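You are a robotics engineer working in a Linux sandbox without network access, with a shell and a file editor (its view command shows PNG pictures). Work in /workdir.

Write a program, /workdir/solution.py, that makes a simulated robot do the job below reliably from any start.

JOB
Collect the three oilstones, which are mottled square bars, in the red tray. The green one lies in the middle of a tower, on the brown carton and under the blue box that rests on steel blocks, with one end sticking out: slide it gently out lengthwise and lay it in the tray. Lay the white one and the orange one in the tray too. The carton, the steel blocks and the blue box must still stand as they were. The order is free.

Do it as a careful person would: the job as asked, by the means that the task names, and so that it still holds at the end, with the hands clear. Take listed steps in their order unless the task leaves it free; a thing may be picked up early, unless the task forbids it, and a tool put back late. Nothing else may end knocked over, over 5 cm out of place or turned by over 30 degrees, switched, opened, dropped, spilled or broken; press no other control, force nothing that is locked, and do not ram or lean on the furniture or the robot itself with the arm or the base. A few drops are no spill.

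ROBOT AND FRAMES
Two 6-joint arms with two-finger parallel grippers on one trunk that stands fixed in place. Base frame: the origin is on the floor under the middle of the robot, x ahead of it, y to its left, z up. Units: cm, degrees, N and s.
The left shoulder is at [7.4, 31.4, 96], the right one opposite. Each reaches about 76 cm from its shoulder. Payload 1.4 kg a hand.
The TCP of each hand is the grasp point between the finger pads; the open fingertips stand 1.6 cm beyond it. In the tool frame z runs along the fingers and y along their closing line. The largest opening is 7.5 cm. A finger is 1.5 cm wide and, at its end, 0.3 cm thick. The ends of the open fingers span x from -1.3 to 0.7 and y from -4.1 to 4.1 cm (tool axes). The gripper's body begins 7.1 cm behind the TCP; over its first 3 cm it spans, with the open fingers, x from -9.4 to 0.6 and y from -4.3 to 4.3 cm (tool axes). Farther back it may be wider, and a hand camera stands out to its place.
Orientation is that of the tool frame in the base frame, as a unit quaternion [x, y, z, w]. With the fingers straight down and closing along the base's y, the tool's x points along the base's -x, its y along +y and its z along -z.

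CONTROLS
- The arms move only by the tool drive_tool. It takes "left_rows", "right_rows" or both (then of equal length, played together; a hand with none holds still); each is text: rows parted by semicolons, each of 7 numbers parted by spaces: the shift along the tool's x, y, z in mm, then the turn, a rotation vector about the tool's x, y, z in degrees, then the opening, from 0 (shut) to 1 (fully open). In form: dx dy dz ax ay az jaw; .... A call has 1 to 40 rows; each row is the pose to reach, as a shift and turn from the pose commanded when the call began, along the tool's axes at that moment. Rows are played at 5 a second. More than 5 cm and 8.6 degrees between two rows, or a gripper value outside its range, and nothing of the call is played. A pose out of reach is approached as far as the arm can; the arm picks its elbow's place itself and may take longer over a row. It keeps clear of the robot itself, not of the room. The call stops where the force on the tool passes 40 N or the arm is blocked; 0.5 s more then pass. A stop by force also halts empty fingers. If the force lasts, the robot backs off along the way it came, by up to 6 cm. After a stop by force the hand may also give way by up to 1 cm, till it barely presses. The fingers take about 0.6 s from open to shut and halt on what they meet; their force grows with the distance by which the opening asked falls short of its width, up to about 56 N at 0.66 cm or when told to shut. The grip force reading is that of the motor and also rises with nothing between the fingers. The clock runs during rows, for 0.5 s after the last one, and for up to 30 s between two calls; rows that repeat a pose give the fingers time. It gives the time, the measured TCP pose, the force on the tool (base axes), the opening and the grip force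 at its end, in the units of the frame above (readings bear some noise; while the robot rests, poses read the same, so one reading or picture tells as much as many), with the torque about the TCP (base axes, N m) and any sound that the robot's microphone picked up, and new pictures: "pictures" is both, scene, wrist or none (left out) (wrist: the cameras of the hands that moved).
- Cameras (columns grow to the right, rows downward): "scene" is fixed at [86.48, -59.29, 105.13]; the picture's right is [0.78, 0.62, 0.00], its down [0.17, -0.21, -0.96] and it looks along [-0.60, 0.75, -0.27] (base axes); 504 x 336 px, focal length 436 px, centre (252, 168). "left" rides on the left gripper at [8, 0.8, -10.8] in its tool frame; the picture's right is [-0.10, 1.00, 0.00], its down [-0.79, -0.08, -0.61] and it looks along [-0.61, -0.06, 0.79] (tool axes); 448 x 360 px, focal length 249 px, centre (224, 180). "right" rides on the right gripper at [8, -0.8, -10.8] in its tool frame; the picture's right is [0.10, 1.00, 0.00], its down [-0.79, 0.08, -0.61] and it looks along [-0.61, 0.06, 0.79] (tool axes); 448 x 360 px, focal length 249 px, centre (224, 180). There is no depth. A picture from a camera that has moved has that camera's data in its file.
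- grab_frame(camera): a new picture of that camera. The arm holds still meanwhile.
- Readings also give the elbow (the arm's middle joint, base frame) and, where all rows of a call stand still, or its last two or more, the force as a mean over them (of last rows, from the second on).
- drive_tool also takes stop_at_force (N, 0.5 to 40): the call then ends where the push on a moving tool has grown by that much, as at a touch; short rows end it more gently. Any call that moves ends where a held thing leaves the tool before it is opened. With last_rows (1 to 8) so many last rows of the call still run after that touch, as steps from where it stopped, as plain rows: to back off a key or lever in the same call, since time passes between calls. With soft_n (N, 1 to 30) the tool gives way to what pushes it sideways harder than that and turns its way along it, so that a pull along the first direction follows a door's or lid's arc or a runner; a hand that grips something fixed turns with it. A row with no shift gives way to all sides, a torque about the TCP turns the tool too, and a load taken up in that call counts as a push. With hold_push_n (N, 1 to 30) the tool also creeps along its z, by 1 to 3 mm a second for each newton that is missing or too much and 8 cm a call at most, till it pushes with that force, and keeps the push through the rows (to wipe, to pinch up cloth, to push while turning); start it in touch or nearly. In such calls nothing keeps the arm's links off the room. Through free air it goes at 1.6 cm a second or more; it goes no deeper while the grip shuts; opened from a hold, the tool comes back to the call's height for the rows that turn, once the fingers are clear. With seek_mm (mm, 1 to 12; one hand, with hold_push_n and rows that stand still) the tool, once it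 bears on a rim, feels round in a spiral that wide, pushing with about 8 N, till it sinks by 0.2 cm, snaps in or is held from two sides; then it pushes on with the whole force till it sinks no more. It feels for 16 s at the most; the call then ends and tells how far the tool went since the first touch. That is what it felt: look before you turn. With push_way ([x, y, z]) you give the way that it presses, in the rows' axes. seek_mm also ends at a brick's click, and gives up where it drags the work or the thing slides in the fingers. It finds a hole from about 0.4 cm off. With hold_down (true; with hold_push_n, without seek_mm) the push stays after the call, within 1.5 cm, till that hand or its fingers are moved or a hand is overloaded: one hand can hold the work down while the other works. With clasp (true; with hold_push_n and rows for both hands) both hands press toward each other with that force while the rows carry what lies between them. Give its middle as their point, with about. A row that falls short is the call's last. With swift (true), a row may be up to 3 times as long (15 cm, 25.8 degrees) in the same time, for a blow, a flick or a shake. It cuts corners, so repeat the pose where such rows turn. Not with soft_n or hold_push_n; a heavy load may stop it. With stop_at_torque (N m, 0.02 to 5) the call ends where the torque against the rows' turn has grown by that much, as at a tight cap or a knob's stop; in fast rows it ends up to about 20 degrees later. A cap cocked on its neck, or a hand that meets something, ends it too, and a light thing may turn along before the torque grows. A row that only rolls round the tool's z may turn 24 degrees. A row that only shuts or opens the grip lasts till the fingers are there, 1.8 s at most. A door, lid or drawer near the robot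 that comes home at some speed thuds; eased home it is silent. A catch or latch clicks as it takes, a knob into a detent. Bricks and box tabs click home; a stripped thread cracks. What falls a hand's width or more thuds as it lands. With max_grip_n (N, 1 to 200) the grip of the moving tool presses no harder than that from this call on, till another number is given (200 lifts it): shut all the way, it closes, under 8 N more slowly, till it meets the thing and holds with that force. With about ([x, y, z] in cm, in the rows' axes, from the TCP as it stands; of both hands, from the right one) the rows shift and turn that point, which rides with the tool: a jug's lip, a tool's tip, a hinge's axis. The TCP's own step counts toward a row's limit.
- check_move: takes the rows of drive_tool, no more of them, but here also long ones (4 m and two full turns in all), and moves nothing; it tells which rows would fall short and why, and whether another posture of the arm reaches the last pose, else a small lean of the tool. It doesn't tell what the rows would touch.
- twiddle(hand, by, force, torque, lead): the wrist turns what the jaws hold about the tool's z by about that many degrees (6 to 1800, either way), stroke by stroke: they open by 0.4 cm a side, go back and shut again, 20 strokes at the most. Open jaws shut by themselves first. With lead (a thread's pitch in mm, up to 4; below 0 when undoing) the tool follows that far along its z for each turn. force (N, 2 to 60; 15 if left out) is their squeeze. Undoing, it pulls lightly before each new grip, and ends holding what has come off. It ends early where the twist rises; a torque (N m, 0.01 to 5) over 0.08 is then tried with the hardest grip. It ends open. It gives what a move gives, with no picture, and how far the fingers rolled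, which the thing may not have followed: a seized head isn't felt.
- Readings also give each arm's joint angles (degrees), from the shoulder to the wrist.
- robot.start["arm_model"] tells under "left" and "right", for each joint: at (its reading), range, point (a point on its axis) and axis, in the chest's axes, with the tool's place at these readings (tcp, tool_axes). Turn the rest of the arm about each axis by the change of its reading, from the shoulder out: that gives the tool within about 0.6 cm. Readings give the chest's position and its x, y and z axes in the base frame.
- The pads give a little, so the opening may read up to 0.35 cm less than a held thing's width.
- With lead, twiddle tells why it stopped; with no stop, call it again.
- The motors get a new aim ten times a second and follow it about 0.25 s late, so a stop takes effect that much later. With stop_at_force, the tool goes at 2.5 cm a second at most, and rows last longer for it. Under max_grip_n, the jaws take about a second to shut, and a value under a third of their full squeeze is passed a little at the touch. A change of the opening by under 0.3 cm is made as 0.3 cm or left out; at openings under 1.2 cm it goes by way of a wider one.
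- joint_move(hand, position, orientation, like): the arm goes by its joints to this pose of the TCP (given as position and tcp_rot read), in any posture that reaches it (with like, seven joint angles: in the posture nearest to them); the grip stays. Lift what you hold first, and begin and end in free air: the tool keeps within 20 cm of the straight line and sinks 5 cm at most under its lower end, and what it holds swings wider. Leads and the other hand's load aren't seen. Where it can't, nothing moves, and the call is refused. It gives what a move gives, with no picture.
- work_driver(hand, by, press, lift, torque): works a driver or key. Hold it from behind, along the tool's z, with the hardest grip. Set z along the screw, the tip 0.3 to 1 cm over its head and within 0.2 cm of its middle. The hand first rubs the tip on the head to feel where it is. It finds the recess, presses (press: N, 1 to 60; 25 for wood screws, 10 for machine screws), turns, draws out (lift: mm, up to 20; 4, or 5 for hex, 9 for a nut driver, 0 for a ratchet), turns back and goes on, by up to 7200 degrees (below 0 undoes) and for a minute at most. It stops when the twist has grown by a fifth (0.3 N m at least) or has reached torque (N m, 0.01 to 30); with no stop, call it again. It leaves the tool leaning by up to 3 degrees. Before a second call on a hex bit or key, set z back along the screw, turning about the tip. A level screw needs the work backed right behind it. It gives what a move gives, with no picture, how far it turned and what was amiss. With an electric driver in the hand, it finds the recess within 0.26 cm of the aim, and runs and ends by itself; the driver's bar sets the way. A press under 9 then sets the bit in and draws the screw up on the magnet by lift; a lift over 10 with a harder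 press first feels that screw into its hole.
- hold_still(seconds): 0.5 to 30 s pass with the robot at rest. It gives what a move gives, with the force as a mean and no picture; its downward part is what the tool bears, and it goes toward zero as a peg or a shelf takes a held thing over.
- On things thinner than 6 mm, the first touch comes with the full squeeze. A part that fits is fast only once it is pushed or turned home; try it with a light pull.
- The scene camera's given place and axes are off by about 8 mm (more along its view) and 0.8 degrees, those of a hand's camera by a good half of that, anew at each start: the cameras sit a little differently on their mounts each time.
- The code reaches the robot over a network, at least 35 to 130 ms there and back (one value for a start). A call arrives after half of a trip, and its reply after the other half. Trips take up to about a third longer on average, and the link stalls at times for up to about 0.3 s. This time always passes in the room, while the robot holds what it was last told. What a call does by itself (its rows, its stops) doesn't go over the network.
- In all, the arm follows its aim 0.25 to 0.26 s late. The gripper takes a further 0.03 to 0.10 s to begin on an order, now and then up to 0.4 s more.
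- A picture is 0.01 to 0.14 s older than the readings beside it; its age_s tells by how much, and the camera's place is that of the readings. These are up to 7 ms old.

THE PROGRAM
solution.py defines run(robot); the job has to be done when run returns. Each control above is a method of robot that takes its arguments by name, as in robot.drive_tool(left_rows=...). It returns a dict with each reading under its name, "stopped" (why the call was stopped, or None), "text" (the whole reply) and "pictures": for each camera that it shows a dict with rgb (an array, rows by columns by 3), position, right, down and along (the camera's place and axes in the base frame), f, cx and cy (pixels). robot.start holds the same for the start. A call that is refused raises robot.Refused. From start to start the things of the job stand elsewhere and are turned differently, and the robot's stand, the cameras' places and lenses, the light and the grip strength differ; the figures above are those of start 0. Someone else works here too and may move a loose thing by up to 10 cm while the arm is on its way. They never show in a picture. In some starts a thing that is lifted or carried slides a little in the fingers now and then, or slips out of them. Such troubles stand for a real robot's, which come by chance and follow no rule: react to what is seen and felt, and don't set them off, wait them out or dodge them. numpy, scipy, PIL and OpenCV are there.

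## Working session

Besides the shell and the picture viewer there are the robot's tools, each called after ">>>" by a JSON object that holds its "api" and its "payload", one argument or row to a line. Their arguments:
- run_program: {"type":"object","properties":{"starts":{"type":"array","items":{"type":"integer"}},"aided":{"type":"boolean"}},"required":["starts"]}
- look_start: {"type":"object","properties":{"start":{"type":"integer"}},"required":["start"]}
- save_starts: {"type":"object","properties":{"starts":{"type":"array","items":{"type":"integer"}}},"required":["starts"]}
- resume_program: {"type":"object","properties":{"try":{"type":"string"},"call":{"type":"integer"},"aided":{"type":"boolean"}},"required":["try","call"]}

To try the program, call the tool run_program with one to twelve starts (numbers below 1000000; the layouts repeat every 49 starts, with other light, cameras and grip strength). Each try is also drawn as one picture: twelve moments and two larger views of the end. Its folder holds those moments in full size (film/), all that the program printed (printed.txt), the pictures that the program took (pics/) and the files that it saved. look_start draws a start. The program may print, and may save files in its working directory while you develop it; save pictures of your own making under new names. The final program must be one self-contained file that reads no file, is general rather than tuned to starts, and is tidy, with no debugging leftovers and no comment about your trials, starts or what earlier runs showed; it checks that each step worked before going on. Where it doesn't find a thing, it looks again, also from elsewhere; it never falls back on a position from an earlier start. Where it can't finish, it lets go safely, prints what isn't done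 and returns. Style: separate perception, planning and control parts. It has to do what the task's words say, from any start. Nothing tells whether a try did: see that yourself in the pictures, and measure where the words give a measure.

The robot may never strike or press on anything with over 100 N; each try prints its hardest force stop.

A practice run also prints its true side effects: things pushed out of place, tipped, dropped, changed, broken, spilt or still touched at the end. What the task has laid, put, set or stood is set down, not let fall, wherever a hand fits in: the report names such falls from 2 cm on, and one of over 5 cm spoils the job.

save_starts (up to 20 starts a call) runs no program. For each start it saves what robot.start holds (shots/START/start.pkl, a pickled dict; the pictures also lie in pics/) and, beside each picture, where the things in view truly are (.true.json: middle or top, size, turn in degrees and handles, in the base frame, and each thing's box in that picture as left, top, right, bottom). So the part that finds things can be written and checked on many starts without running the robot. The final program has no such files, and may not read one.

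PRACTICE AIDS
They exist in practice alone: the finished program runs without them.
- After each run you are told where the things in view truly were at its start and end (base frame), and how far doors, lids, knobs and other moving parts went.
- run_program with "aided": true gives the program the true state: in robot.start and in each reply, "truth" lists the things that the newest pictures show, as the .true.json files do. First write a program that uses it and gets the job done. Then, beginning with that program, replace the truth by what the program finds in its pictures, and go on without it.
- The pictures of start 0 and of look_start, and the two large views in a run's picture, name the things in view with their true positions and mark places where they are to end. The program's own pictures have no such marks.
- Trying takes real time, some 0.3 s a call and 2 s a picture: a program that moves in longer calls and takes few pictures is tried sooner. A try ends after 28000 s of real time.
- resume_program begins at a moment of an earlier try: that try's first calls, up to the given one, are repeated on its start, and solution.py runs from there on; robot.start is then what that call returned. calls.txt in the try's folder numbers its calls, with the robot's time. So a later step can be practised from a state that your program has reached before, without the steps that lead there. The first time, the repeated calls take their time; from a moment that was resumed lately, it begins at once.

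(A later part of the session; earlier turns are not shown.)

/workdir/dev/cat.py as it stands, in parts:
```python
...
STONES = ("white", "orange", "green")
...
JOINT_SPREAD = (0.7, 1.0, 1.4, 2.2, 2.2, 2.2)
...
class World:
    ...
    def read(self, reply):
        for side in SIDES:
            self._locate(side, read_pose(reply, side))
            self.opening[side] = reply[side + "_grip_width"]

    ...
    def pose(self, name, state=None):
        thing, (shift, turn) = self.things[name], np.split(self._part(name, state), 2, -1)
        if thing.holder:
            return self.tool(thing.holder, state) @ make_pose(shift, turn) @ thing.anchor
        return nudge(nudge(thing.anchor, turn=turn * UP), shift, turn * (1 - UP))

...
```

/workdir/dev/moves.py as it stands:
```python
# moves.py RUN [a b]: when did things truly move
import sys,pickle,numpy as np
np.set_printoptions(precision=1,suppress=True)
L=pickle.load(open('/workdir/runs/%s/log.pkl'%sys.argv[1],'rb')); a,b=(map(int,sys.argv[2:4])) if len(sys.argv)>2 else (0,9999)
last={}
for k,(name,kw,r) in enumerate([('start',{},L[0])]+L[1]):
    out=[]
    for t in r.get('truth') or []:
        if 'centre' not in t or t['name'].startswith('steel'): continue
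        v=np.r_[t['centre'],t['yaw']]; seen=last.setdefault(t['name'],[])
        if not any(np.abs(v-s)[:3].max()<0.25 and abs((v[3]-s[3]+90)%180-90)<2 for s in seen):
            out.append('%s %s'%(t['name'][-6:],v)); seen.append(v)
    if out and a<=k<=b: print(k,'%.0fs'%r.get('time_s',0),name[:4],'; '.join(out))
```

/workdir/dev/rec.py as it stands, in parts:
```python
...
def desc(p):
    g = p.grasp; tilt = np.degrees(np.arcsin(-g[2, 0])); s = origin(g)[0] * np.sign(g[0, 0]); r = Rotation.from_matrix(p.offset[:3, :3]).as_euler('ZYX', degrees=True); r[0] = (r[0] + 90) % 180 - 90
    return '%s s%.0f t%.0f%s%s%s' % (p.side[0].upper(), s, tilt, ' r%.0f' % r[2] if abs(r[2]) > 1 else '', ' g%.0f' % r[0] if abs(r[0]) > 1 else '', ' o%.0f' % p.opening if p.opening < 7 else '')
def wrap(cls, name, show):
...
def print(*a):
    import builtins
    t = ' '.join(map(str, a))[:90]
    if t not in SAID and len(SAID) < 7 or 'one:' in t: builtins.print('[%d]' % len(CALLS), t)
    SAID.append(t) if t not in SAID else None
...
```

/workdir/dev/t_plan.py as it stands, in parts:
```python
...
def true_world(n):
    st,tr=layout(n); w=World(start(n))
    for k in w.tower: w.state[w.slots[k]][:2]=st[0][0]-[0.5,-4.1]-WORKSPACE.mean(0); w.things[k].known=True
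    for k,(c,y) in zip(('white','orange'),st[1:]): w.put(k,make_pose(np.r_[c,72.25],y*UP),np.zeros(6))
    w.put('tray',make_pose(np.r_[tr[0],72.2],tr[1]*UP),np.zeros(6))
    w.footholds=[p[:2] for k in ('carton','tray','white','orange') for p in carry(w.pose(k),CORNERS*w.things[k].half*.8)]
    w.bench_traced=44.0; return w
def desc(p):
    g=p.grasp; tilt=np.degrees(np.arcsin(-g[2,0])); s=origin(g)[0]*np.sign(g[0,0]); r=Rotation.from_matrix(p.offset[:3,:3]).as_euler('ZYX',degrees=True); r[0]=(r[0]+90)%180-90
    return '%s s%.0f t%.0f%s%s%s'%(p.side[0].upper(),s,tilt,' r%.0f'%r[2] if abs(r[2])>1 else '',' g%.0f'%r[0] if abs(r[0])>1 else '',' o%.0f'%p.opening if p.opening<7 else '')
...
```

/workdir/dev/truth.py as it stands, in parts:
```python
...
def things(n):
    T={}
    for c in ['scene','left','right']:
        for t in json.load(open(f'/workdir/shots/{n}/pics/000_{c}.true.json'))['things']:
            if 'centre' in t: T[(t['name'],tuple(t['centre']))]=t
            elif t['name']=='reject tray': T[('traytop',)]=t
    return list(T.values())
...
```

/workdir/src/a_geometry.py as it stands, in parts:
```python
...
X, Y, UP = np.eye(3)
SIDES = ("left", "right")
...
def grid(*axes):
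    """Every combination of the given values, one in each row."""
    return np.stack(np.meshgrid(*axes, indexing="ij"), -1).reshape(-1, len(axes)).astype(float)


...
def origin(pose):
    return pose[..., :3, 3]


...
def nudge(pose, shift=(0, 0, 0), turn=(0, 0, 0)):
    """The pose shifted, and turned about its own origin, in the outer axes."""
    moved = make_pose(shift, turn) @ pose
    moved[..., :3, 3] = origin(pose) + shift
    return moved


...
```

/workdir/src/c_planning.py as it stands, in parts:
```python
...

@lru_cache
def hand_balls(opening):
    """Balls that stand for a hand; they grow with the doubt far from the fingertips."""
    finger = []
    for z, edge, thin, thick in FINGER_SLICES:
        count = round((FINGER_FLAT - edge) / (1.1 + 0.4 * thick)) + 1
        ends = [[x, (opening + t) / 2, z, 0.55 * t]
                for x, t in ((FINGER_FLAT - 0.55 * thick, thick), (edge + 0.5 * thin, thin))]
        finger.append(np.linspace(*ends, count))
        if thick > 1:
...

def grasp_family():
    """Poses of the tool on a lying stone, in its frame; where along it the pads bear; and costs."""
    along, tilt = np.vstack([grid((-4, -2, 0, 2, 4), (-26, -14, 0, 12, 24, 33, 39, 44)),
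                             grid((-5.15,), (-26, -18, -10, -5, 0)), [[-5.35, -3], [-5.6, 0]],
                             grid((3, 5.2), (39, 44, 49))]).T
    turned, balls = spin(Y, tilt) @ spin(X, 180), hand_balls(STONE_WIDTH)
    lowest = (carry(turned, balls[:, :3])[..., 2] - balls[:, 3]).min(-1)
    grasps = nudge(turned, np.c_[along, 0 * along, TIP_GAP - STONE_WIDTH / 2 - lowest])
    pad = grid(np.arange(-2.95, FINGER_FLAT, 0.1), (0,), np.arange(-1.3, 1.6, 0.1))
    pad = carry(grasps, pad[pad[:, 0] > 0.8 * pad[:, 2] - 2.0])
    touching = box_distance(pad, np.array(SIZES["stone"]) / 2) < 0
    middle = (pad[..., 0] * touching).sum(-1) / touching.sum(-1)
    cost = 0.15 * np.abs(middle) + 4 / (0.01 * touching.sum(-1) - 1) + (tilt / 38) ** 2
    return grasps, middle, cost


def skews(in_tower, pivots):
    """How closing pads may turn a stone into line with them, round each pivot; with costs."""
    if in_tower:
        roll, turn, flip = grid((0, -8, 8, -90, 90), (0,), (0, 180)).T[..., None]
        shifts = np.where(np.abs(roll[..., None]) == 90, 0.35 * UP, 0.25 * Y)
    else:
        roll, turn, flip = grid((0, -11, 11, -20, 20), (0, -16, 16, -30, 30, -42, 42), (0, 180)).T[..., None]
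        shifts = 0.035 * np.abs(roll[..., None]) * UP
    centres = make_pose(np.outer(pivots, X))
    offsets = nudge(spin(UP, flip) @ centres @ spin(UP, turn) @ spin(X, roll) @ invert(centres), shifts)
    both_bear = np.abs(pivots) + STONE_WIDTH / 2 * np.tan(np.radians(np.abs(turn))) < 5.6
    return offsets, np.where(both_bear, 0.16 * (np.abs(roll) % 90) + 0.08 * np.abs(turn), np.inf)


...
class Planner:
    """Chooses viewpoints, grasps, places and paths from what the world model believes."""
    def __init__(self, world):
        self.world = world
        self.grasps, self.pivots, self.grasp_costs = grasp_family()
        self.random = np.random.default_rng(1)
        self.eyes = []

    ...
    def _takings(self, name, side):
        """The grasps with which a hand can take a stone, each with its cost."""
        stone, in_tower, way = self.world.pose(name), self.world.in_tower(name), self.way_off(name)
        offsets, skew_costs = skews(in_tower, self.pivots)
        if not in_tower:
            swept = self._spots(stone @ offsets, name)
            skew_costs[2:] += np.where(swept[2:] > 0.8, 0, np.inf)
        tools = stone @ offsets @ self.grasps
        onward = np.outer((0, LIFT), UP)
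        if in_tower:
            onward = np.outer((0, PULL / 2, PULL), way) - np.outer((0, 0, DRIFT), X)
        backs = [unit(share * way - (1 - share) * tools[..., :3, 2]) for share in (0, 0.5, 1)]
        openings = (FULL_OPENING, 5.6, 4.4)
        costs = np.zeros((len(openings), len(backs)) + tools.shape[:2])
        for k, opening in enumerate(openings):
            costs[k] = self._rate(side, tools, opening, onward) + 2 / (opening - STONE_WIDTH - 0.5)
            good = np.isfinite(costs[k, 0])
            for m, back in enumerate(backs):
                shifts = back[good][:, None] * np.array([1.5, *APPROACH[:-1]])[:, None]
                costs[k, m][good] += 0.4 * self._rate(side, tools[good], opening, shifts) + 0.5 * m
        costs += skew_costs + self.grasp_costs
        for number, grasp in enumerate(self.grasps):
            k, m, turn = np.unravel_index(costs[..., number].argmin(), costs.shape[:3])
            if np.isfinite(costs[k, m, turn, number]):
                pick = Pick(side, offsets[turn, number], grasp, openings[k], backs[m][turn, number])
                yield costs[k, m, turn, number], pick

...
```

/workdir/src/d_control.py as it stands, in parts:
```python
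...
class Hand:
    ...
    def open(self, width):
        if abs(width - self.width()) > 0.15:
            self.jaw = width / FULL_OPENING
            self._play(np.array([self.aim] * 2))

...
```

>>> {"api": "run_program", "payload": {
  "starts": [10,7,45,14,15,17,18,21,23,24,27,29],
  "aided": true
}}

```text
start 10: the program ran to its end; ended at 261 s after 147 calls; force stops 0; side effects: none; picture: runs/015_start10/film.png
truly, at the start (base frame, cm): oilstone middle [64.1, 30.9, 82.2], turned -90.0 degrees; reject tray top [72.0, -0.9, 71.5], turned 87.0 degrees; oilstone middle [48.1, 13.7, 72.2], turned -137.0 degrees; oilstone middle [56.6, -15.6, 72.2], turned 90.0 degrees; spares box middle [59.1, 37.0, 88.0], turned -90.0 degrees; steel block blank middle [59.1, 37.0, 82.0], turned -90.0 degrees; carton middle [63.6, 35.0, 76.0], turned -85.0 degrees; steel block blank middle [68.1, 37.0, 84.0], turned -90.0 degrees; steel block blank middle [68.1, 37.0, 82.0], turned -90.0 degrees
truly, at the end (base frame, cm): oilstone middle [72.4, 4.5, 72.7], turned -5.0 degrees; reject tray top [72.0, -0.9, 71.5], turned 87.0 degrees; oilstone middle [71.8, -6.8, 72.7], turned 177.0 degrees; oilstone middle [72.3, -1.2, 72.7], turned 160.0 degrees; spares box middle [59.1, 37.0, 88.0], turned -90.0 degrees; steel block blank middle [59.1, 37.0, 82.0], turned -90.0 degrees
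[147] Done: the three stones lie in the tray.

start 7: the program ran to its end; ended at 322 s after 157 calls; force stops 0; side effects: none; picture: runs/015_start7/film.png
truly, at the start (base frame, cm): oilstone middle [62.8, 25.9, 82.2], turned -90.0 degrees; reject tray top [68.1, -4.9, 71.5], turned -16.0 degrees; oilstone middle [47.0, 19.7, 72.2], turned -72.0 degrees; oilstone middle [60.7, -25.1, 72.2], turned -145.0 degrees; spares box middle [57.8, 32.0, 88.0], turned -90.0 degrees; steel block blank middle [57.8, 32.0, 84.0], turned -90.0 degrees; steel block blank middle [57.8, 32.0, 82.0], turned -90.0 degrees
truly, at the end (base frame, cm): oilstone middle [67.6, -0.6, 72.7], turned 164.0 degrees; reject tray top [68.1, -4.9, 71.5], turned -16.0 degrees; oilstone middle [69.1, -5.2, 72.7], turned -16.0 degrees; oilstone middle [65.1, -8.2, 72.7], turned 164.0 degrees; spares box middle [57.8, 32.0, 88.0], turned -90.0 degrees; steel block blank middle [57.8, 32.0, 84.0], turned -90.0 degrees; steel block blank middle [57.8, 32.0, 82.0], turned -90.0 degrees
[122] the left hand was stopped: stopped in row 11 (left hand): the held thing left the tool; th
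[157] Done: the three stones lie in the tray.

start 45: the program ran to its end; ended at 370 s after 215 calls; force stops 0; side effects: none; picture: runs/015_start45/film.png
truly, at the start (base frame, cm): oilstone middle [61.5, 25.9, 82.2], turned -90.0 degrees; reject tray top [66.6, -1.0, 71.5], turned 134.0 degrees; oilstone middle [43.2, 17.1, 72.2], turned -11.0 degrees; oilstone middle [58.5, -21.6, 72.2], turned -109.0 degrees; spares box middle [56.5, 32.0, 88.0], turned -90.0 degrees; steel block blank middle [56.5, 32.0, 84.0], turned -90.0 degrees; steel block blank middle [56.5, 32.0, 82.0], turned -90.0 degrees; steel block blank middle [65.5, 32.0, 84.0], turned -90.0 degrees; steel block blank middle [65.5, 32.0, 82.0], turned -90.0 degrees; carton middle [61.0, 30.0, 76.0], turned -85.0 degrees
truly, at the end (base frame, cm): oilstone middle [68.8, 2.8, 72.7], turned 135.0 degrees; reject tray top [66.6, -1.0, 71.5], turned 134.0 degrees; oilstone middle [68.6, -1.7, 72.7], turned -50.0 degrees; oilstone middle [62.9, -1.7, 72.7], turned 133.0 degrees; spares box middle [56.5, 32.0, 88.0], turned -90.0 degrees; steel block blank middle [56.5, 32.0, 84.0], turned -90.0 degrees; steel block blank middle [56.5, 32.0, 82.0], turned -90.0 degrees; carton middle [61.0, 30.0, 76.0], turned -85.0 degrees
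[124] the green stone is not where it was
[151] the green stone did not get to its place
[215] Done: the three stones lie in the tray.

start 14: the program ran to its end; ended at 249 s after 143 calls; force stops 0; side effects: none; picture: runs/015_start14/film.png
truly, at the start (base frame, cm): oilstone middle [64.4, 25.9, 82.2], turned -90.0 degrees; reject tray top [49.2, -7.6, 71.5], turned -4.0 degrees; oilstone middle [56.2, 12.0, 72.2], turned -101.0 degrees; oilstone middle [66.4, -25.4, 72.2], turned -102.0 degrees; spares box middle [59.4, 32.0, 88.0], turned -90.0 degrees; reject tray middle [49.2, -7.6, 72.2], turned -4.0 degrees; steel block blank middle [59.4, 32.0, 84.0], turned -90.0 degrees; steel block blank middle [59.4, 32.0, 82.0], turned -90.0 degrees
truly, at the end (base frame, cm): oilstone middle [48.0, -11.6, 72.7], turned 177.0 degrees; oilstone middle [50.7, -7.3, 72.7], turned 176.0 degrees; oilstone middle [47.5, -3.4, 72.7], turned 177.0 degrees; spares box middle [59.4, 32.0, 88.0], turned -90.0 degrees; steel block blank middle [59.4, 32.0, 84.0], turned -90.0 degrees; steel block blank middle [59.4, 32.0, 82.0], turned -90.0 degrees
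[143] Done: the three stones lie in the tray.

start 15: the program ran to its end; ended at 326 s after 185 calls; force stops 0; side effects: none; picture: runs/015_start15/film.png
truly, at the start (base frame, cm): oilstone middle [55.6, 20.9, 82.2], turned -90.0 degrees; reject tray top [59.6, -6.4, 71.5], turned 74.0 degrees; oilstone middle [41.7, 1.8, 72.2], turned 0.0 degrees; oilstone middle [56.6, -28.8, 72.2], turned -141.0 degrees; spares box middle [50.6, 27.0, 88.0], turned -90.0 degrees; steel block blank middle [50.6, 27.0, 82.0], turned -90.0 degrees; reject tray middle [59.6, -6.4, 72.2], turned 74.0 degrees; steel block blank middle [59.6, 27.0, 84.0], turned -90.0 degrees; steel block blank middle [59.6, 27.0, 82.0], turned -90.0 degrees; carton middle [55.1, 25.0, 76.0], turned -85.0 degrees
truly, at the end (base frame, cm): oilstone middle [59.8, -1.3, 72.7], turned 180.0 degrees; reject tray top [59.6, -6.4, 71.5], turned 74.0 degrees; oilstone middle [56.7, -11.9, 72.7], turned -15.0 degrees; oilstone middle [58.3, -7.8, 72.7], turned 165.0 degrees; spares box middle [50.6, 27.0, 88.0], turned -90.0 degrees; steel block blank middle [50.6, 27.0, 82.0], turned -90.0 degrees; steel block blank middle [59.6, 27.0, 84.0], turned -90.0 degrees; steel block blank middle [59.6, 27.0, 82.0], turned -90.0 degrees; carton middle [55.1, 25.0, 76.0], turned -85.0 degrees
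[42] the orange stone is not where it was
[56] the right hand was stopped: stopped in row 5 (right hand): the held thing left the tool; t
[185] Done: the three stones lie in the tray.

start 17: the program ran to its end; ended at 311 s after 158 calls; force stops 0; side effects: none; picture: runs/015_start17/film.png
truly, at the start (base frame, cm): oilstone middle [60.2, 25.9, 82.2], turned -90.0 degrees; reject tray top [65.2, -16.4, 71.5], turned -114.0 degrees; oilstone middle [45.2, 13.0, 72.2], turned 143.0 degrees; oilstone middle [44.5, -24.4, 72.2], turned -88.0 degrees; spares box middle [55.2, 32.0, 88.0], turned -90.0 degrees; steel block blank middle [55.2, 32.0, 82.0], turned -90.0 degrees; steel block blank middle [64.2, 32.0, 84.0], turned -90.0 degrees; carton middle [59.7, 30.0, 76.0], turned -85.0 degrees; steel block blank middle [64.2, 32.0, 82.0], turned -90.0 degrees
truly, at the end (base frame, cm): oilstone middle [64.6, -17.0, 72.7], turned -24.0 degrees; reject tray top [65.2, -16.4, 71.5], turned -114.0 degrees; oilstone middle [66.6, -11.6, 72.7], turned 172.0 degrees; oilstone middle [62.4, -21.6, 72.7], turned 156.0 degrees; spares box middle [55.2, 32.0, 88.0], turned -90.0 degrees; steel block blank middle [55.2, 32.0, 84.0], turned -90.0 degrees; steel block blank middle [55.2, 32.0, 82.0], turned -90.0 degrees; steel block blank middle [64.2, 32.0, 84.0], turned -90.0 degrees; carton middle [59.7, 30.0, 76.0], turned -85.0 degrees
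[75] the green stone offers no grasp
[158] Done: the three stones lie in the tray.

start 18: the program ran to its end; ended at 230 s after 111 calls; force stops 0; side effects: none; picture: runs/015_start18/film.png
truly, at the start (base frame, cm): oilstone middle [52.5, 34.8, 82.2], turned -90.0 degrees; reject tray top [57.4, 5.6, 71.5], turned 157.0 degrees; oilstone middle [48.8, 20.2, 72.2], turned 177.0 degrees; oilstone middle [53.0, -25.4, 72.2], turned -116.0 degrees; spares box middle [47.5, 40.9, 88.0], turned -90.0 degrees; steel block blank middle [47.5, 40.9, 84.0], turned -90.0 degrees; steel block blank middle [47.5, 40.9, 82.0], turned -90.0 degrees; reject tray middle [57.4, 5.6, 72.2], turned 157.0 degrees; steel block blank middle [56.5, 40.9, 84.0], turned -90.0 degrees; steel block blank middle [56.5, 40.9, 82.0], turned -90.0 degrees; carton middle [52.0, 38.9, 76.0], turned -85.0 degrees
truly, at the end (base frame, cm): oilstone middle [57.3, 9.9, 72.7], turned 156.0 degrees; reject tray top [57.4, 5.6, 71.5], turned 157.0 degrees; oilstone middle [57.1, 5.9, 72.7], turned 157.0 degrees; oilstone middle [52.8, 2.8, 72.7], turned 156.0 degrees; spares box middle [47.5, 40.9, 88.0], turned -90.0 degrees; steel block blank middle [47.5, 40.9, 84.0], turned -90.0 degrees; steel block blank middle [47.5, 40.9, 82.0], turned -90.0 degrees; steel block blank middle [56.5, 40.9, 84.0], turned -90.0 degrees; carton middle [52.0, 38.9, 76.0], turned -85.0 degrees; steel block blank middle [56.5, 40.9, 82.0], turned -90.0 degrees
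[46] the orange stone is not where it was
[111] Done: the three stones lie in the tray.

start 21: the program ran to its end; ended at 298 s after 157 calls; force stops 0; side effects: none; picture: runs/015_start21/film.png
truly, at the start (base frame, cm): oilstone middle [52.5, 36.7, 82.2], turned -90.0 degrees; reject tray top [54.2, 0.8, 71.5], turned 69.0 degrees; oilstone middle [52.2, 27.3, 72.2], turned 169.0 degrees; oilstone middle [40.3, -17.0, 72.2], turned 25.0 degrees; spares box middle [47.5, 42.8, 88.0], turned -90.0 degrees; steel block blank middle [47.5, 42.8, 84.0], turned -90.0 degrees; steel block blank middle [47.5, 42.8, 82.0], turned -90.0 degrees; reject tray middle [54.2, 0.8, 72.2], turned 69.0 degrees; steel block blank middle [56.5, 42.8, 84.0], turned -90.0 degrees; carton middle [52.0, 40.8, 76.0], turned -85.0 degrees; steel block blank middle [56.5, 42.8, 82.0], turned -90.0 degrees
truly, at the end (base frame, cm): oilstone middle [54.3, 0.7, 72.7], turned -20.0 degrees; reject tray top [54.2, 0.8, 71.5], turned 69.0 degrees; oilstone middle [56.0, 6.7, 72.7], turned 160.0 degrees; oilstone middle [51.7, -4.5, 72.7], turned -20.0 degrees; spares box middle [47.5, 42.8, 88.0], turned -90.0 degrees; steel block blank middle [47.5, 42.8, 84.0], turned -90.0 degrees; steel block blank middle [47.5, 42.8, 82.0], turned -90.0 degrees; steel block blank middle [56.5, 42.8, 84.0], turned -90.0 degrees; carton middle [52.0, 40.8, 76.0], turned -85.0 degrees; steel block blank middle [56.5, 42.8, 82.0], turned -90.0 degrees
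[107] the green stone is not to be seen
[123] the left hand was stopped: stopped in row 6 (left hand): the held thing left the tool; the
[157] Done: the three stones lie in the tray.

start 23: the program ran to its end; ended at 444 s after 166 calls; force stops 0; side effects: none; picture: runs/015_start23/film.png
truly, at the start (base frame, cm): oilstone middle [57.5, 16.9, 82.2], turned -90.0 degrees; reject tray top [49.8, -18.3, 71.5], turned -88.0 degrees; oilstone middle [54.0, 2.1, 72.2], turned 110.0 degrees; oilstone middle [54.7, -36.9, 72.2], turned -13.0 degrees; spares box middle [52.5, 23.0, 88.0], turned -90.0 degrees; reject tray middle [49.8, -18.3, 72.2], turned -88.0 degrees; steel block blank middle [52.5, 23.0, 82.0], turned -90.0 degrees; steel block blank middle [61.5, 23.0, 84.0], turned -90.0 degrees; steel block blank middle [61.5, 23.0, 82.0], turned -90.0 degrees; carton middle [57.0, 21.0, 76.0], turned -85.0 degrees
truly, at the end (base frame, cm): oilstone middle [57.5, 16.9, 82.2], turned -90.0 degrees; reject tray top [49.8, -18.3, 71.5], turned -88.0 degrees; oilstone middle [49.4, -18.3, 72.7], turned 91.0 degrees; oilstone middle [53.5, -19.4, 72.7], turned 92.0 degrees; spares box middle [52.5, 23.0, 88.0], turned -90.0 degrees; steel block blank middle [52.5, 23.0, 84.0], turned -90.0 degrees; steel block blank middle [52.5, 23.0, 82.0], turned -90.0 degrees; steel block blank middle [61.5, 23.0, 84.0], turned -90.0 degrees
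[77] the green stone offers no grasp
[166] Not done: these stones are not in the tray: green

start 24: the program ran to its end; ended at 221 s after 114 calls; force stops 0; side effects: none; picture: runs/015_start24/film.png
truly, at the start (base frame, cm): oilstone middle [57.5, 37.3, 82.2], turned -90.0 degrees; reject tray top [47.6, 10.4, 71.5], turned -180.0 degrees; oilstone middle [53.8, 26.5, 72.2], turned -145.0 degrees; oilstone middle [53.6, -9.9, 72.2], turned 9.0 degrees; spares box middle [52.5, 43.4, 88.0], turned -90.0 degrees; reject tray middle [47.6, 10.4, 72.2], turned -180.0 degrees; steel block blank middle [52.5, 43.4, 84.0], turned -90.0 degrees; steel block blank middle [52.5, 43.4, 82.0], turned -90.0 degrees; carton middle [57.0, 41.4, 76.0], turned -85.0 degrees; steel block blank middle [61.5, 43.4, 84.0], turned -90.0 degrees; steel block blank middle [61.5, 43.4, 82.0], turned -90.0 degrees
truly, at the end (base frame, cm): oilstone middle [46.1, 14.5, 72.7], turned 1.0 degrees; reject tray top [47.6, 10.4, 71.5], turned -180.0 degrees; oilstone middle [47.6, 10.3, 72.7], turned -179.0 degrees; oilstone middle [45.5, 6.3, 72.7], turned 1.0 degrees; spares box middle [52.5, 43.4, 88.0], turned -90.0 degrees; steel block blank middle [52.5, 43.4, 84.0], turned -90.0 degrees; steel block blank middle [52.5, 43.4, 82.0], turned -90.0 degrees; carton middle [57.0, 41.4, 76.0], turned -85.0 degrees; steel block blank middle [61.5, 43.4, 84.0], turned -90.0 degrees; steel block blank middle [61.5, 43.4, 82.0], turned -90.0 degrees
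[46] the orange stone is not where it was
[114] Done: the three stones lie in the tray.

start 27: the program ran to its end; ended at 220 s after 113 calls; force stops 0; side effects: none; picture: runs/015_start27/film.png
truly, at the start (base frame, cm): oilstone middle [52.5, 37.7, 82.2], turned -90.0 degrees; reject tray top [59.5, 4.8, 71.5], turned 17.0 degrees; oilstone middle [46.5, 24.7, 72.2], turned 134.0 degrees; oilstone middle [54.9, -17.8, 72.2], turned -92.0 degrees; spares box middle [47.5, 43.8, 88.0], turned -90.0 degrees; steel block blank middle [47.5, 43.8, 84.0], turned -90.0 degrees; steel block blank middle [47.5, 43.8, 82.0], turned -90.0 degrees; steel block blank middle [56.5, 43.8, 84.0], turned -90.0 degrees; carton middle [52.0, 41.8, 76.0], turned -85.0 degrees; steel block blank middle [56.5, 43.8, 82.0], turned -90.0 degrees; reject tray middle [59.5, 4.8, 72.2], turned 17.0 degrees
truly, at the end (base frame, cm): oilstone middle [56.5, 7.8, 72.7], turned -163.0 degrees; reject tray top [59.5, 4.8, 71.5], turned 17.0 degrees; oilstone middle [58.1, 4.2, 72.7], turned -163.0 degrees; oilstone middle [59.6, 0.6, 72.7], turned -162.0 degrees; carton middle [52.0, 41.8, 76.0], turned -85.0 degrees
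[113] Done: the three stones lie in the tray.

start 29: the program ran to its end; ended at 195 s after 113 calls; force stops 0; side effects: none; picture: runs/015_start29/film.png
truly, at the start (base frame, cm): oilstone middle [47.5, 20.0, 82.2], turned -90.0 degrees; reject tray top [49.9, -15.4, 71.5], turned 162.0 degrees; oilstone middle [42.0, 8.4, 72.2], turned -118.0 degrees; oilstone middle [46.8, -32.9, 72.2], turned -143.0 degrees; spares box middle [42.5, 26.1, 88.0], turned -90.0 degrees; steel block blank middle [42.5, 26.1, 84.0], turned -90.0 degrees; steel block blank middle [42.5, 26.1, 82.0], turned -90.0 degrees; reject tray middle [49.9, -15.4, 72.2], turned 162.0 degrees; steel block blank middle [51.5, 26.1, 84.0], turned -90.0 degrees; steel block blank middle [51.5, 26.1, 82.0], turned -90.0 degrees; carton middle [47.0, 24.1, 76.0], turned -85.0 degrees
truly, at the end (base frame, cm): oilstone middle [46.5, -18.7, 72.7], turned 161.0 degrees; reject tray top [49.9, -15.4, 71.5], turned 162.0 degrees; oilstone middle [49.6, -15.5, 72.7], turned 162.0 degrees; oilstone middle [49.9, -11.2, 72.7], turned 162.0 degrees; spares box middle [42.5, 26.1, 88.0], turned -90.0 degrees; steel block blank middle [42.5, 26.1, 84.0], turned -90.0 degrees; steel block blank middle [42.5, 26.1, 82.0], turned -90.0 degrees; steel block blank middle [51.5, 26.1, 84.0], turned -90.0 degrees; steel block blank middle [51.5, 26.1, 82.0], turned -90.0 degrees; carton middle [47.0, 24.1, 76.0], turned -85.0 degrees
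[18] the white stone is not where it was
[113] Done: the three stones lie in the tray.
```

```bash
cd /workdir; cat dev/t_green.py; grep -h 'PICK green' runs/015*/notes.txt runs/01[23]*/notes.txt | awk '{$1="";$2="";$3="";print}' | sed 's/cost.*//' | sort | uniq -c | sort -rn | head -30; grep -E '^(17|23) ' /tmp/plan.txt; dev/n 015_start45 108 215 150 | grep -v settle | cut -c1-140
```

```text
exec(open('/workdir/dev/t_plan.py').read().split("if __name__")[0])
w=true_world(0); print(w.arms['left'].limits.T, w.arms['right'].limits.T)
for n in map(int,sys.argv[1:]):
    w=true_world(n); P=Planner(w); S=w.pose('green'); print('layout',n,origin(S))
    for side in SIDES:
      for r,flip in ((-90,0),(-90,180),(90,0),(90,180)):
        row=[]
        for t in (-30,-20,-15,-10,-5,0,5,10,20,30,40):
            best=None
            for s in np.arange(-6.0,-3,0.1):
                g=make_pose([s,0,0])@spin(X,r)@make_pose([0,0,0.6])@spin(UP,flip)@spin(Y,t)@spin(X,180); T=nudge(S@g,0.3*UP)
                room=P._room(side,T[None],6.0)[0][0]
                if room>0.3: best=(s,T,room)
            if best is None: continue
            s,T,room=best
            sl=[P._slack(side,nudge(T,-d*Y)) for d in (0,4,9,12)]
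            back=T@make_pose(-7*UP)
            if min(sl[:3])>0.2: row.append('t%d s%.1f sl%.1f/%.1f/%.1f b%.1f/%.1f'%(t,s,sl[0],sl[2],sl[3],P._slack(side,back),P._room(side,back[None],6.0)[0][0]))
        if row: print(' ',side[0],r,flip,'; '.join(row))
     88    None 
     43    R s-5 t-10 r-90 
     20    L s-5 t-10 r-90 
      7    L s-5 t-5 r-90 
      6    L s5 t44 
      3    L s5 t49 
      3    L s3 t49 
      2    R s5 t49 
      2    R s5 t39 
      2    R s4 t24 
      2    R s2 t39 
      2    L s5 t39 
      2    L s2 t24 
      2    L s-5 t-0 r-8 o6 
      2    L s-4 t-0 
      1    R s3 t49 
      1    R s3 t44 r-11 o4 
      1    R s3 t44 
      1    R s2 t24 
      1    R s-5 t-5 r-90 
      1    R s-5 t-3 r-90 
      1    L s5 t39 o6 
      1    L s4 t44 
      1    L s4 t33 o6 
      1    L s3 t49 r11 g-16 
      1    L s3 t49 o6 
      1    L s2 t39 o6 
      1    L s2 t24 r-11 
      1    L s0 t44 
      1    L s0 t39 
17 ok  12s w:R s2 t44 r-11 g16>T 12 | o:R s0 t33>T 8 | g:R s-5 t-10 r-90>(45,-20) 21 | g:R s2 t39>T 7
23 ok  5s w:R s0 t-14 r-11>T 9 | o:R s2 t12>T 7 | g:R s-5 t-5 r-90>T 12
110: LOOK#24 r 1s t d0.4/0.3; g* d0.0/0.1 | t 0.67/0.47/0.4/6 !w 0.37/-0.04/0.4/0 g 0.84/-0.03/0.5/1
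110: PLACES green (False, ([ 40.15, -15.71, 72.14, 0. , 0. , -75.42])) cost 14.0
112: LOOK#25 r 1s g* d0.0/0.7 | g 0.74/0.41/0.5/0
120: LOOK#26 r 0s g d0.4/0.2 | g 0.86/0.60/0.8/1
120: PICK green L s5 t44 cost 8.6
124: LOOK#27 l 1s g d1.9/0.7 | g+ 0.73/0.54/1.0/0
124: SETBACK the green stone is not where it was
124: PICK green L s5 t44 cost 8.6
126: LOOK#28 l 1s g d0.1/0.2 | g 0.72/0.52/1.0/0
128: LOOK#29 l 2s g d0.2/0.1 | g 0.68/0.49/1.0/2
134: LOOK#30 l 1s g d0.4/0.9 | g+ 0.74/0.37/1.0/5
140: SHUT 2.48
142: LOOK#31 l 1s g* d0.3/2.0 | g 0.88/0.19/0.4/2
142: PLACES green (True, ([ -2. , 4. , 0.55, 0. , 0. , 180. ])) cost 3.5
145: LOOK#32 l 1s t d0.3/0.4; o d0.2/0.3; g* d0.5/4.3 | t 0.72/0.55/0.8/5 !w 0.38/0.24/0.9/1 o 0.75/0.44/0.7/2 g+ 0.91/0.05/0.3/2
151: SETBACK the green stone did not get to its place
153: LOOK#33 l 1s t d0.2/0.4; o d0.2/0.4; g* d0.0/0.1 | t 0.68/0.57/0.7/3 !w 0.16/0.05/1.0/0 o 0.69/0.34/0.7/1 g 0.76/0.06/0.3/0
153: PLACES green (True, ([ -2. , 4. , 0.55, 0. , -0. , 180. ])) cost 3.6
157: LOOK#34 l 1s t d0.1/0.2; o d0.1/0.1; g* d0.0/0.0 | t 0.71/0.51/0.8/2 !w 0.17/0.00/0.9/1 o 0.79/0.44/0.7/0 g 0.93/0.05/0.3/0
161: SETBACK the green stone did not get to its place
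163: LOOK#35 l 1s t d0.2/0.3; o d0.1/0.3; g* d0.0/0.0 | t 0.67/0.57/0.7/2 !w 0.12/-0.03/1.0/0 o 0.72/0.44/0.7/0 g 0.88/0.07/0.3/0
163: PLACES green (True, ([ -2. , 4. , 0.55, -0. , -0. , 180. ])) cost 4.4
165: LOOK#36 l 1s t d0.1/0.1; o d0.1/0.1; g* d0.0/0.0 | t 0.63/0.53/0.8/7 !w 0.15/0.01/0.9/0 o 0.79/0.43/0.7/0 g 0.93/0.05/0.3/0
169: SETBACK the green stone did not get to its place
171: LOOK#37 l 1s t d0.1/0.1; o d0.1/0.1; g* d0.0/0.0 | t 0.69/0.54/0.7/2 !w 0.19/0.03/1.0/1 o 0.73/0.43/0.7/0 g 0.96/0.05/0.3/0
171: PLACES green (False, ([ 40.49, -16.62, 72.1 , 0. , 0. , 109.98])) cost 14.0
173: LOOK#38 l 0s g* d0.0/0.0 | g 0.96/0.21/0.3/0
182: LOOK#39 l 1s g d0.5/0.1 | g 0.65/0.56/1.0/1
182: PICK green L s5 t44 cost 8.8
185: LOOK#40 l 1s g d0.1/0.0 | g 0.69/0.54/1.0/0
188: LOOK#41 l 1s g d0.3/0.1 | g 0.67/0.57/1.0/8
192: LOOK#42 l 1s g d0.3/0.9 | g+ 0.78/0.35/1.0/3
197: SHUT 2.48
199: LOOK#43 l 0s g* d0.2/1.4 | g 0.88/0.22/0.3/1
199: PLACES green (True, ([ -2. , 4. , 0.55, 0. , 0. , 180. ])) cost 3.6
202: LOOK#44 l 1s t d0.2/0.3; o d0.2/0.3; g* d0.3/0.9 | t 0.71/0.51/0.8/2 !w 0.14/0.02/0.8/0 o 0.80/0.44/0.7/1 g+ 0.92/0.05/0.3/0
211: LOOK#45 l 1s t d0.1/0.2; o d0.1/0.1 | t 0.71/0.47/0.9/2 !w 0.16/0.04/0.9/0 o 0.77/0.44/0.7/0 g 0.79/0.36/0.9/1
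214: LOOK#46 l 3s b d0.2/0.4; t d0.4/0.5; w d2.5/3.3; o d0.4/0.4 | c 0.48/0.00/0.3/1 t 0.75/0.83/1.0/3 w+ 0.87/0.56/0.9/0 o 0.69/0.63/1.0/0 
```

```bash
cd /workdir && export OMP_NUM_THREADS=1 OPENBLAS_NUM_THREADS=1; dev/n 015_start45 20 56 150 | cut -c1-150 | tail -14; python3 dev/moves.py 015_start45 30 100 | tail -12; cat > dev/t_gmap.py <<'E'
exec(open('/workdir/dev/t_plan.py').read().split("if __name__")[0])
rng=np.random.default_rng(0)
for n in map(int,sys.argv[1:]):
    res=[]
    for trial in range(8):
        w=true_world(n); P=Planner(w)
        for k in STONES[:2]: w.things[k].known=False
        if trial:
            d=np.r_[rng.normal(size=2)*1.0,rng.normal()*.2]; yaw=rng.normal()*1.2
            for k in w.tower: w.things[k].anchor=nudge(w.pose(k),d+rng.normal(size=3)*[.12,.12,.03],(yaw+rng.normal()*.4)*UP); w.state[w.slots[k]]=0
            for s in SIDES: w.state[w.slots[s,'joints']]=rng.normal(size=6)*np.array(JOINT_SPREAD)*.9
        o=[(c,p) for s in SIDES for c,p in P._takings('green',s)]
        res.append(min(o,key=lambda x:x[0]) if o else None)
    print(n,origin(true_world(n).pose('green'))[:2],'fail',sum(r is None for r in res),res[0] and desc(res[0][1]),' '.join('%.0f'%r[0] if r else '-' for r in res),flush=True)
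E
(python3 dev/t_gmap.py $(seq 0 2 48) > /tmp/ga.txt & python3 dev/t_gmap.py $(seq 1 2 48) > /tmp/gb.txt; wait); cat /tmp/ga.txt /tmp/gb.txt | sort -t'[' -k2 -n
```

```text
30: PLACES white (True, ([ -1. , 0. , 0.55, 0. , 0. , 180. ])) cost 3.0
32: settle [-0.24 -0.2 -0.17 0.11 0.36 -0.27]
33: LOOK#11 l 1s t d0.7/0.3; w* d0.0/0.0; o d0.8/0.3 | t 0.63/0.66/0.6/11 w 0.81/0.20/0.3/0 o 0.75/0.28/1.0/3
35: settle [ 0.1 -0.12 -0.03 0. -0.43 -0.1 ]
39: settle [ 0.31 -0.16 0.34 -0.4 -0.95 0.02]
43: settle [ 0.08 -0.17 0.5 -0.05 -0.33 -0.2 ]
44: LOOK#12 l 1s t d0.2/0.3; w d0.5/0.8; o d0.3/0.3 | t 0.65/0.75/0.7/3 w 0.79/0.59/1.0/2 o 0.70/0.28/1.0/2
44: PICK orange R s0 t-26 cost 17.7
47: settle [ 0.09 -0.02 0.21 -0.45 -0.15 0.05]
48: LOOK#13 r 1s o d0.6/0.5 | o 0.80/0.66/1.0/6
50: settle [ 0.02 -0.2 -0.04 -0.23 -0.12 -0.11]
51: LOOK#14 r 1s o d0.3/0.4 | o+ 0.74/0.54/1.0/0
53: settle [ 0.1 -0.05 0.06 -0.01 -0.34 -0.18]
54: LOOK#15 r 3s o d0.3/0.2 | o+ 0.78/0.65/0.9/0
36 90s driv lstone [ 66.2  -0.6  73.  -46. ]
41 94s driv lstone [ 66.4  -0.7  72.7 -46. ]
63 132s driv lstone [  57.9  -21.5   77.  -109. ]
65 142s driv lstone [60.5 -9.4 82.  96. ]
66 145s driv lstone [ 62.1  -2.7  78.5 134. ]
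68 147s driv lstone [ 62.2  -2.7  77.7 134. ]
69 148s driv lstone [ 62.3  -2.4  77.9 134. ]
70 150s driv lstone [ 62.3  -2.2  73.5 134. ]
75 155s driv lstone [ 67.    0.   72.7 -51. ]; lstone [ 62.9  -1.7  72.7 133. ]
97 190s driv lstone [ 60.5  25.1  82.5 -88. ]
99 192s driv lstone [ 60.7  25.   83.  -87. ]
100 193s driv lstone [ 60.5  24.1  82.3 -87. ]
11 [42.4 30.9] fail 0 L s-4 t-0 5 5 5 5 5 5 5 5
29 [47.5 20. ] fail 0 L s-4 t-0 6 6 5 5 6 5 6 6
3 [47.5 24.9] fail 0 L s-4 t-0 5 5 5 5 5 5 5 5
33 [47.5 18.2] fail 0 L s-4 t-0 6 6 5 6 6 6 6 5
37 [47.5 27. ] fail 0 L s-4 t-0 5 5 5 5 5 5 5 5
42 [47.5 18. ] fail 0 L s-4 t-0 6 6 6 6 6 7 6 7
46 [47.6 30.9] fail 0 L s-4 t-0 5 5 5 5 5 5 5 5
38 [49.  25.9] fail 0 L s-4 t-0 5 5 5 5 5 6 5 5
2 [49.1 25.9] fail 0 L s-4 t-0 5 6 5 5 5 5 5 6
18 [52.5 34.8] fail 0 L s-4 t-0 5 6 6 5 5 5 6 6
21 [52.5 36.7] fail 0 L s-4 t-0 5 5 5 5 5 6 6 5
25 [52.5 16.5] fail 0 R s5 t49 9 12 8 8 9 9 8 9
27 [52.5 37.7] fail 0 L s-4 t-0 5 5 5 5 6 5 5 5
36 [52.5 12.6] fail 0 R s5 t49 8 7 8 8 8 8 8 8
40 [52.5 26.5] fail 0 L s-4 t-0 6 5 6 6 6 7 6 5
41 [52.5 32.7] fail 0 L s-4 t-0 6 5 6 5 6 6 6 5
5 [52.5 22.7] fail 0 L s-4 t-0 7 8 7 7 7 6 9 8
20 [54.1 25.9] fail 0 R s-5 t-5 r-90 8 6 8 7 7 8 9 6
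15 [55.6 20.9] fail 0 R s-5 t-5 r-90 8 9 8 7 8 10 11 9
32 [55.8 20.9] fail 1 R s-5 t-5 r-90 8 7 10 10 - 8 8 8
1 [55.9 20.9] fail 0 R s-5 t-5 r-90 8 10 7 7 8 8 8 10
0 [57.5 39.9] fail 0 L s-5 t-26 r-8 o6 8 9 8 8 6 8 8 10
12 [57.5 12.8] fail 1 L s-5 t-10 r-90 8 8 9 8 - 9 9 8
16 [57.5 32.4] fail 0 L s-5 t-0 r-8 o6 9 10 8 8 10 8 10 8
23 [57.5 16.9] fail 1 L s-5 t-10 r-90 9 9 - 8 8 11 7 10
24 [57.5 37.3] fail 0 L s-5 t-0 r-8 o6 9 9 8 8 8 9 8 8
35 [57.5 41.3] fail 0 L s-5 t-26 r-8 o6 8 8 6 8 10 8 9 8
39 [57.5 34.8] fail 0 L s-5 t-0 r-8 o6 9 10 9 7 8 10 8 8
4 [57.5 25.2] fail 0 R s-5 t-5 r-90 7 8 8 7 9 8 7 12
43 [57.5 17.8] fail 1 R s-5 t-5 r-90 9 7 8 9 8 7 9 -
6 [57.5 34.7] fail 0 L s-5 t-0 r-8 o6 9 8 8 9 9 8 9 7
19 [58.1 25.9] fail 0 R s-5 t-10 r-90 8 9 8 7 8 7 10 10
48 [59.1 25.9] fail 0 R s-5 t-10 r-90 8 7 8 8 7 8 7 10
17 [60.2 25.9] fail 2 R s-5 t-10 r-90 8 10 7 7 - 6 - 9
47 [60.7 25.9] fail 1 R s-5 t-10 r-90 9 10 8 10 9 - 11 11
45 [61.5 25.9] fail 0 R s-5 t-10 r-90 9 8 8 9 9 12 9 8
34 [61.7 20.9] fail 1 R s-5 t-5 r-90 7 9 8 8 - 7 8 7
9 [61.7 20.9] fail 0 R s-5 t-5 r-90 7 7 6 7 7 9 8 6
7 [62.8 25.9] fail 0 L s-5 t-10 r-90 9 9 10 8 9 10 9 8
31 [62.9 30.9] fail 2 L s-5 t-10 r-90 10 - 8 11 10 11 - 11
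10 [64.1 30.9] fail 2 L s-5 t-10 r-90 9 - 12 - 12 9 10 9
14 [64.4 25.9] fail 2 L s-5 t-10 r-90 8 8 8 8 8 - - 9
44 [65.9 30.9] fail 0 L s-5 t-10 r-90 8 7 7 8 8 9 12 8
13 [67.1 30.9] fail 1 L s-5 t-10 r-90 8 8 9 8 - 9 8 8
8 [67.6 20.9] fail 0 L s-5 t-5 r-90 7 7 6 7 7 9 8 6
28 [71.4 30.9] fail 1 L s-5 t-5 r-90 7 - 7 8 9 7 7 6
22 [71.8 20.9] fail 1 L s-5 t-5 r-90 7 7 - 7 6 8 6 8
30 [72.8 20.9] fail 2 L s-5 t-5 r-90 8 - 7 7 7 7 - 7
26 [76.6 25.9] fail 2 L s-5 t-5 r-90 8 7 - 7 10 7 - 10
```

```bash
cd /workdir && export OMP_NUM_THREADS=1 OPENBLAS_NUM_THREADS=1; python3 - <<'E'
def edit(p,*pairs):
    s=open(p).read()
    for a,b in pairs:
        assert s.count(a)==1,(p,a,s.count(a)); s=s.replace(a,b)
    open(p,'w').write(s)
open('dev/ed.py','w').write('''def edit(p,*pairs):
    s=open(p).read()
    for a,b in pairs:
        assert s.count(a)==1,(p,a,s.count(a)); s=s.replace(a,b)
    open(p,'w').write(s)
''')
edit('src/c_planning.py',
('''def grasp_family():
    """Poses of the tool on a lying stone, in its frame; where along it the pads bear; and costs."""
    along, tilt = np.vstack([grid((-4, -2, 0, 2, 4), (-26, -14, 0, 12, 24, 33, 39, 44)),
                             grid((-5.15,), (-26, -18, -10, -5, 0)), [[-5.35, -3], [-5.6, 0]],
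                             grid((3, 5.2), (39, 44, 49))]).T
''','''@lru_cache
def grasp_family(in_tower):
    """Poses of the tool on a stone, in its frame; where along it the pads bear; and costs."""
    rows = [grid((-4, -2, 0, 2, 4), (-26, -14, 0, 12, 24, 33, 39, 44)), grid((3, 5.2), (39, 44, 49)),
            grid((-5.15,), (-26, -18, -10, 0))]
    if in_tower:
        rows.append(grid((-4.9, -5.2, -5.4, -5.6, -5.8), (-22, -17, -13, -10, -7, -4, -1, 3)))
    along, tilt = np.vstack(rows).T
'''),
("    cost = 0.15 * np.abs(middle) + 4 / (0.01 * touching.sum(-1) - 1) + (tilt / 38) ** 2\n",
 "    area = 0.01 * touching.sum(-1)\n    cost = 0.15 * np.abs(middle) + 4 / np.maximum(area - 1, 0.01) + (tilt / 38) ** 2\n"),
('''        roll, turn, flip = grid((0, -8, 8, -90, 90), (0,), (0, 180)).T[..., None]
        shifts = np.where(np.abs(roll[..., None]) == 90, 0.35 * UP, 0.25 * Y)
''','''        roll, turn, flip = grid((0, -8, 8, -82, 82, -90, 90), (0,), (0, 180)).T[..., None]
        shifts = np.where(np.abs(roll[..., None]) > 45, 0.35 * UP, 0.25 * Y)
'''),
("    return offsets, np.where(both_bear, 0.16 * (np.abs(roll) % 90) + 0.08 * np.abs(turn), np.inf)",
 "    costs = 0.16 * np.abs((roll + 45) % 90 - 45) + 0.08 * np.abs(turn)\n    return offsets, np.where(both_bear, costs, np.inf)"),
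("        self.grasps, self.pivots, self.grasp_costs = grasp_family()\n","        self.grasps, _, self.grasp_costs = grasp_family(False)\n"),
("        offsets, skew_costs = skews(in_tower, self.pivots)\n","        grasps, pivots, grasp_costs = grasp_family(in_tower)\n        offsets, skew_costs = skews(in_tower, pivots)\n"),
("        tools = stone @ offsets @ self.grasps\n","        tools = stone @ offsets @ grasps\n"),
("        costs += skew_costs + self.grasp_costs\n        for number, grasp in enumerate(self.grasps):","        costs += skew_costs + grasp_costs\n        for number, grasp in enumerate(grasps):"))
E
sed -i "s/return '%s s%.0f t%.0f/return '%s s%.1f t%.0f/" dev/t_plan.py dev/rec.py
python3 - <<'E'
exec(open('/workdir/dev/pt.py').read())
g,m,c=grasp_family(True); print(np.c_[origin(g)[-40:,0],np.degrees(np.arcsin(-g[-40:,2,0])),c[-40:]][::3].T)
E
L="25 5 20 15 32 1 0 12 16 23 24 4 43 19 17 47 45 34 7 31 10 14 44 13 28 22 30 26"; (python3 dev/t_gmap.py $(echo $L | cut -d' ' -f1-14) > /tmp/ga.txt & python3 dev/t_gmap.py $(echo $L | cut -d' ' -f15-) > /tmp/gb.txt; wait); cat /tmp/ga.txt /tmp/gb.txt
```

```text
[[ -4.9   -4.9   -4.9   -5.2   -5.2   -5.2   -5.4   -5.4   -5.6   -5.6   -5.6   -5.8   -5.8   -5.8 ]
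 [-22.   -10.    -1.   -17.    -7.     3.   -13.    -4.   -22.   -10.    -1.   -17.    -7.     3.  ]
 [  2.73   2.57   2.51   3.06   3.01   3.2    3.51   3.62   4.1    4.43   4.82   5.62   6.66   8.4 ]]
25 [52.5 16.5] fail 0 L s-5.4 t-10 r-82 8 9 8 8 8 8 8 9
5 [52.5 22.7] fail 0 L s-4.0 t-0 7 8 6 8 6 8 7 7
20 [54.1 25.9] fail 0 R s-5.4 t-7 r-90 7 7 7 7 7 6 7 7
15 [55.6 20.9] fail 0 R s-5.4 t-7 r-90 8 7 8 7 8 8 8 8
32 [55.8 20.9] fail 0 R s-5.4 t-7 r-90 8 7 7 7 8 9 7 7
1 [55.9 20.9] fail 0 R s-5.4 t-7 r-90 8 8 8 8 7 7 8 8
0 [57.5 39.9] fail 0 L s-4.9 t-22 r-8 o6 8 8 8 10 10 8 7 8
12 [57.5 12.8] fail 0 L s-5.4 t-10 r-90 7 7 7 7 7 10 9 7
16 [57.5 32.4] fail 0 L s-5.2 t3 r-8 o6 9 9 8 8 10 8 9 8
23 [57.5 16.9] fail 0 L s-5.6 t-22 r-90 8 8 8 7 8 8 9 9
24 [57.5 37.3] fail 0 L s-5.2 t3 r-8 o6 8 8 8 8 8 9 9 7
4 [57.5 25.2] fail 0 R s-5.4 t-7 r-90 7 7 8 8 7 7 6 7
43 [57.5 17.8] fail 0 L s-5.6 t-22 r-90 8 8 8 8 7 8 7 7
19 [58.1 25.9] fail 0 R s-5.4 t-7 r-90 7 7 8 8 8 7 8 8
17 [60.2 25.9] fail 0 R s-5.4 t-10 r-90 7 8 7 7 7 7 7 8
47 [60.7 25.9] fail 0 R s-5.4 t-13 r-90 8 7 8 8 8 8 8 7
45 [61.5 25.9] fail 0 R s-5.6 t-17 r-90 8 8 8 8 8 9 8 9
34 [61.7 20.9] fail 0 R s-5.4 t-7 r-90 7 7 7 6 7 7 7 7
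7 [62.8 25.9] fail 0 L s-5.6 t-22 r-90 8 8 7 8 8 8 8 7
31 [62.9 30.9] fail 0 L s-5.4 t-10 r-82 9 10 9 10 9 8 9 8
10 [64.1 30.9] fail 0 L s-5.6 t-22 r-90 8 8 9 8 9 9 9 8
14 [64.4 25.9] fail 0 L s-5.4 t-13 r-90 8 7 8 7 8 10 9 8
44 [65.9 30.9] fail 0 L s-5.4 t-13 r-90 8 8 8 7 9 7 9 8
13 [67.1 30.9] fail 0 L s-5.4 t-10 r-90 8 8 8 7 8 7 8 9
28 [71.4 30.9] fail 0 L s-5.4 t-7 r-90 7 7 7 7 7 7 7 6
22 [71.8 20.9] fail 0 L s-5.4 t-7 r-90 7 7 8 7 7 7 6 7
30 [72.8 20.9] fail 0 L s-5.4 t-7 r-90 7 7 7 7 8 8 7 7
26 [76.6 25.9] fail 0 L s-5.4 t-7 r-90 8 7 12 7 8 7 8 8
```

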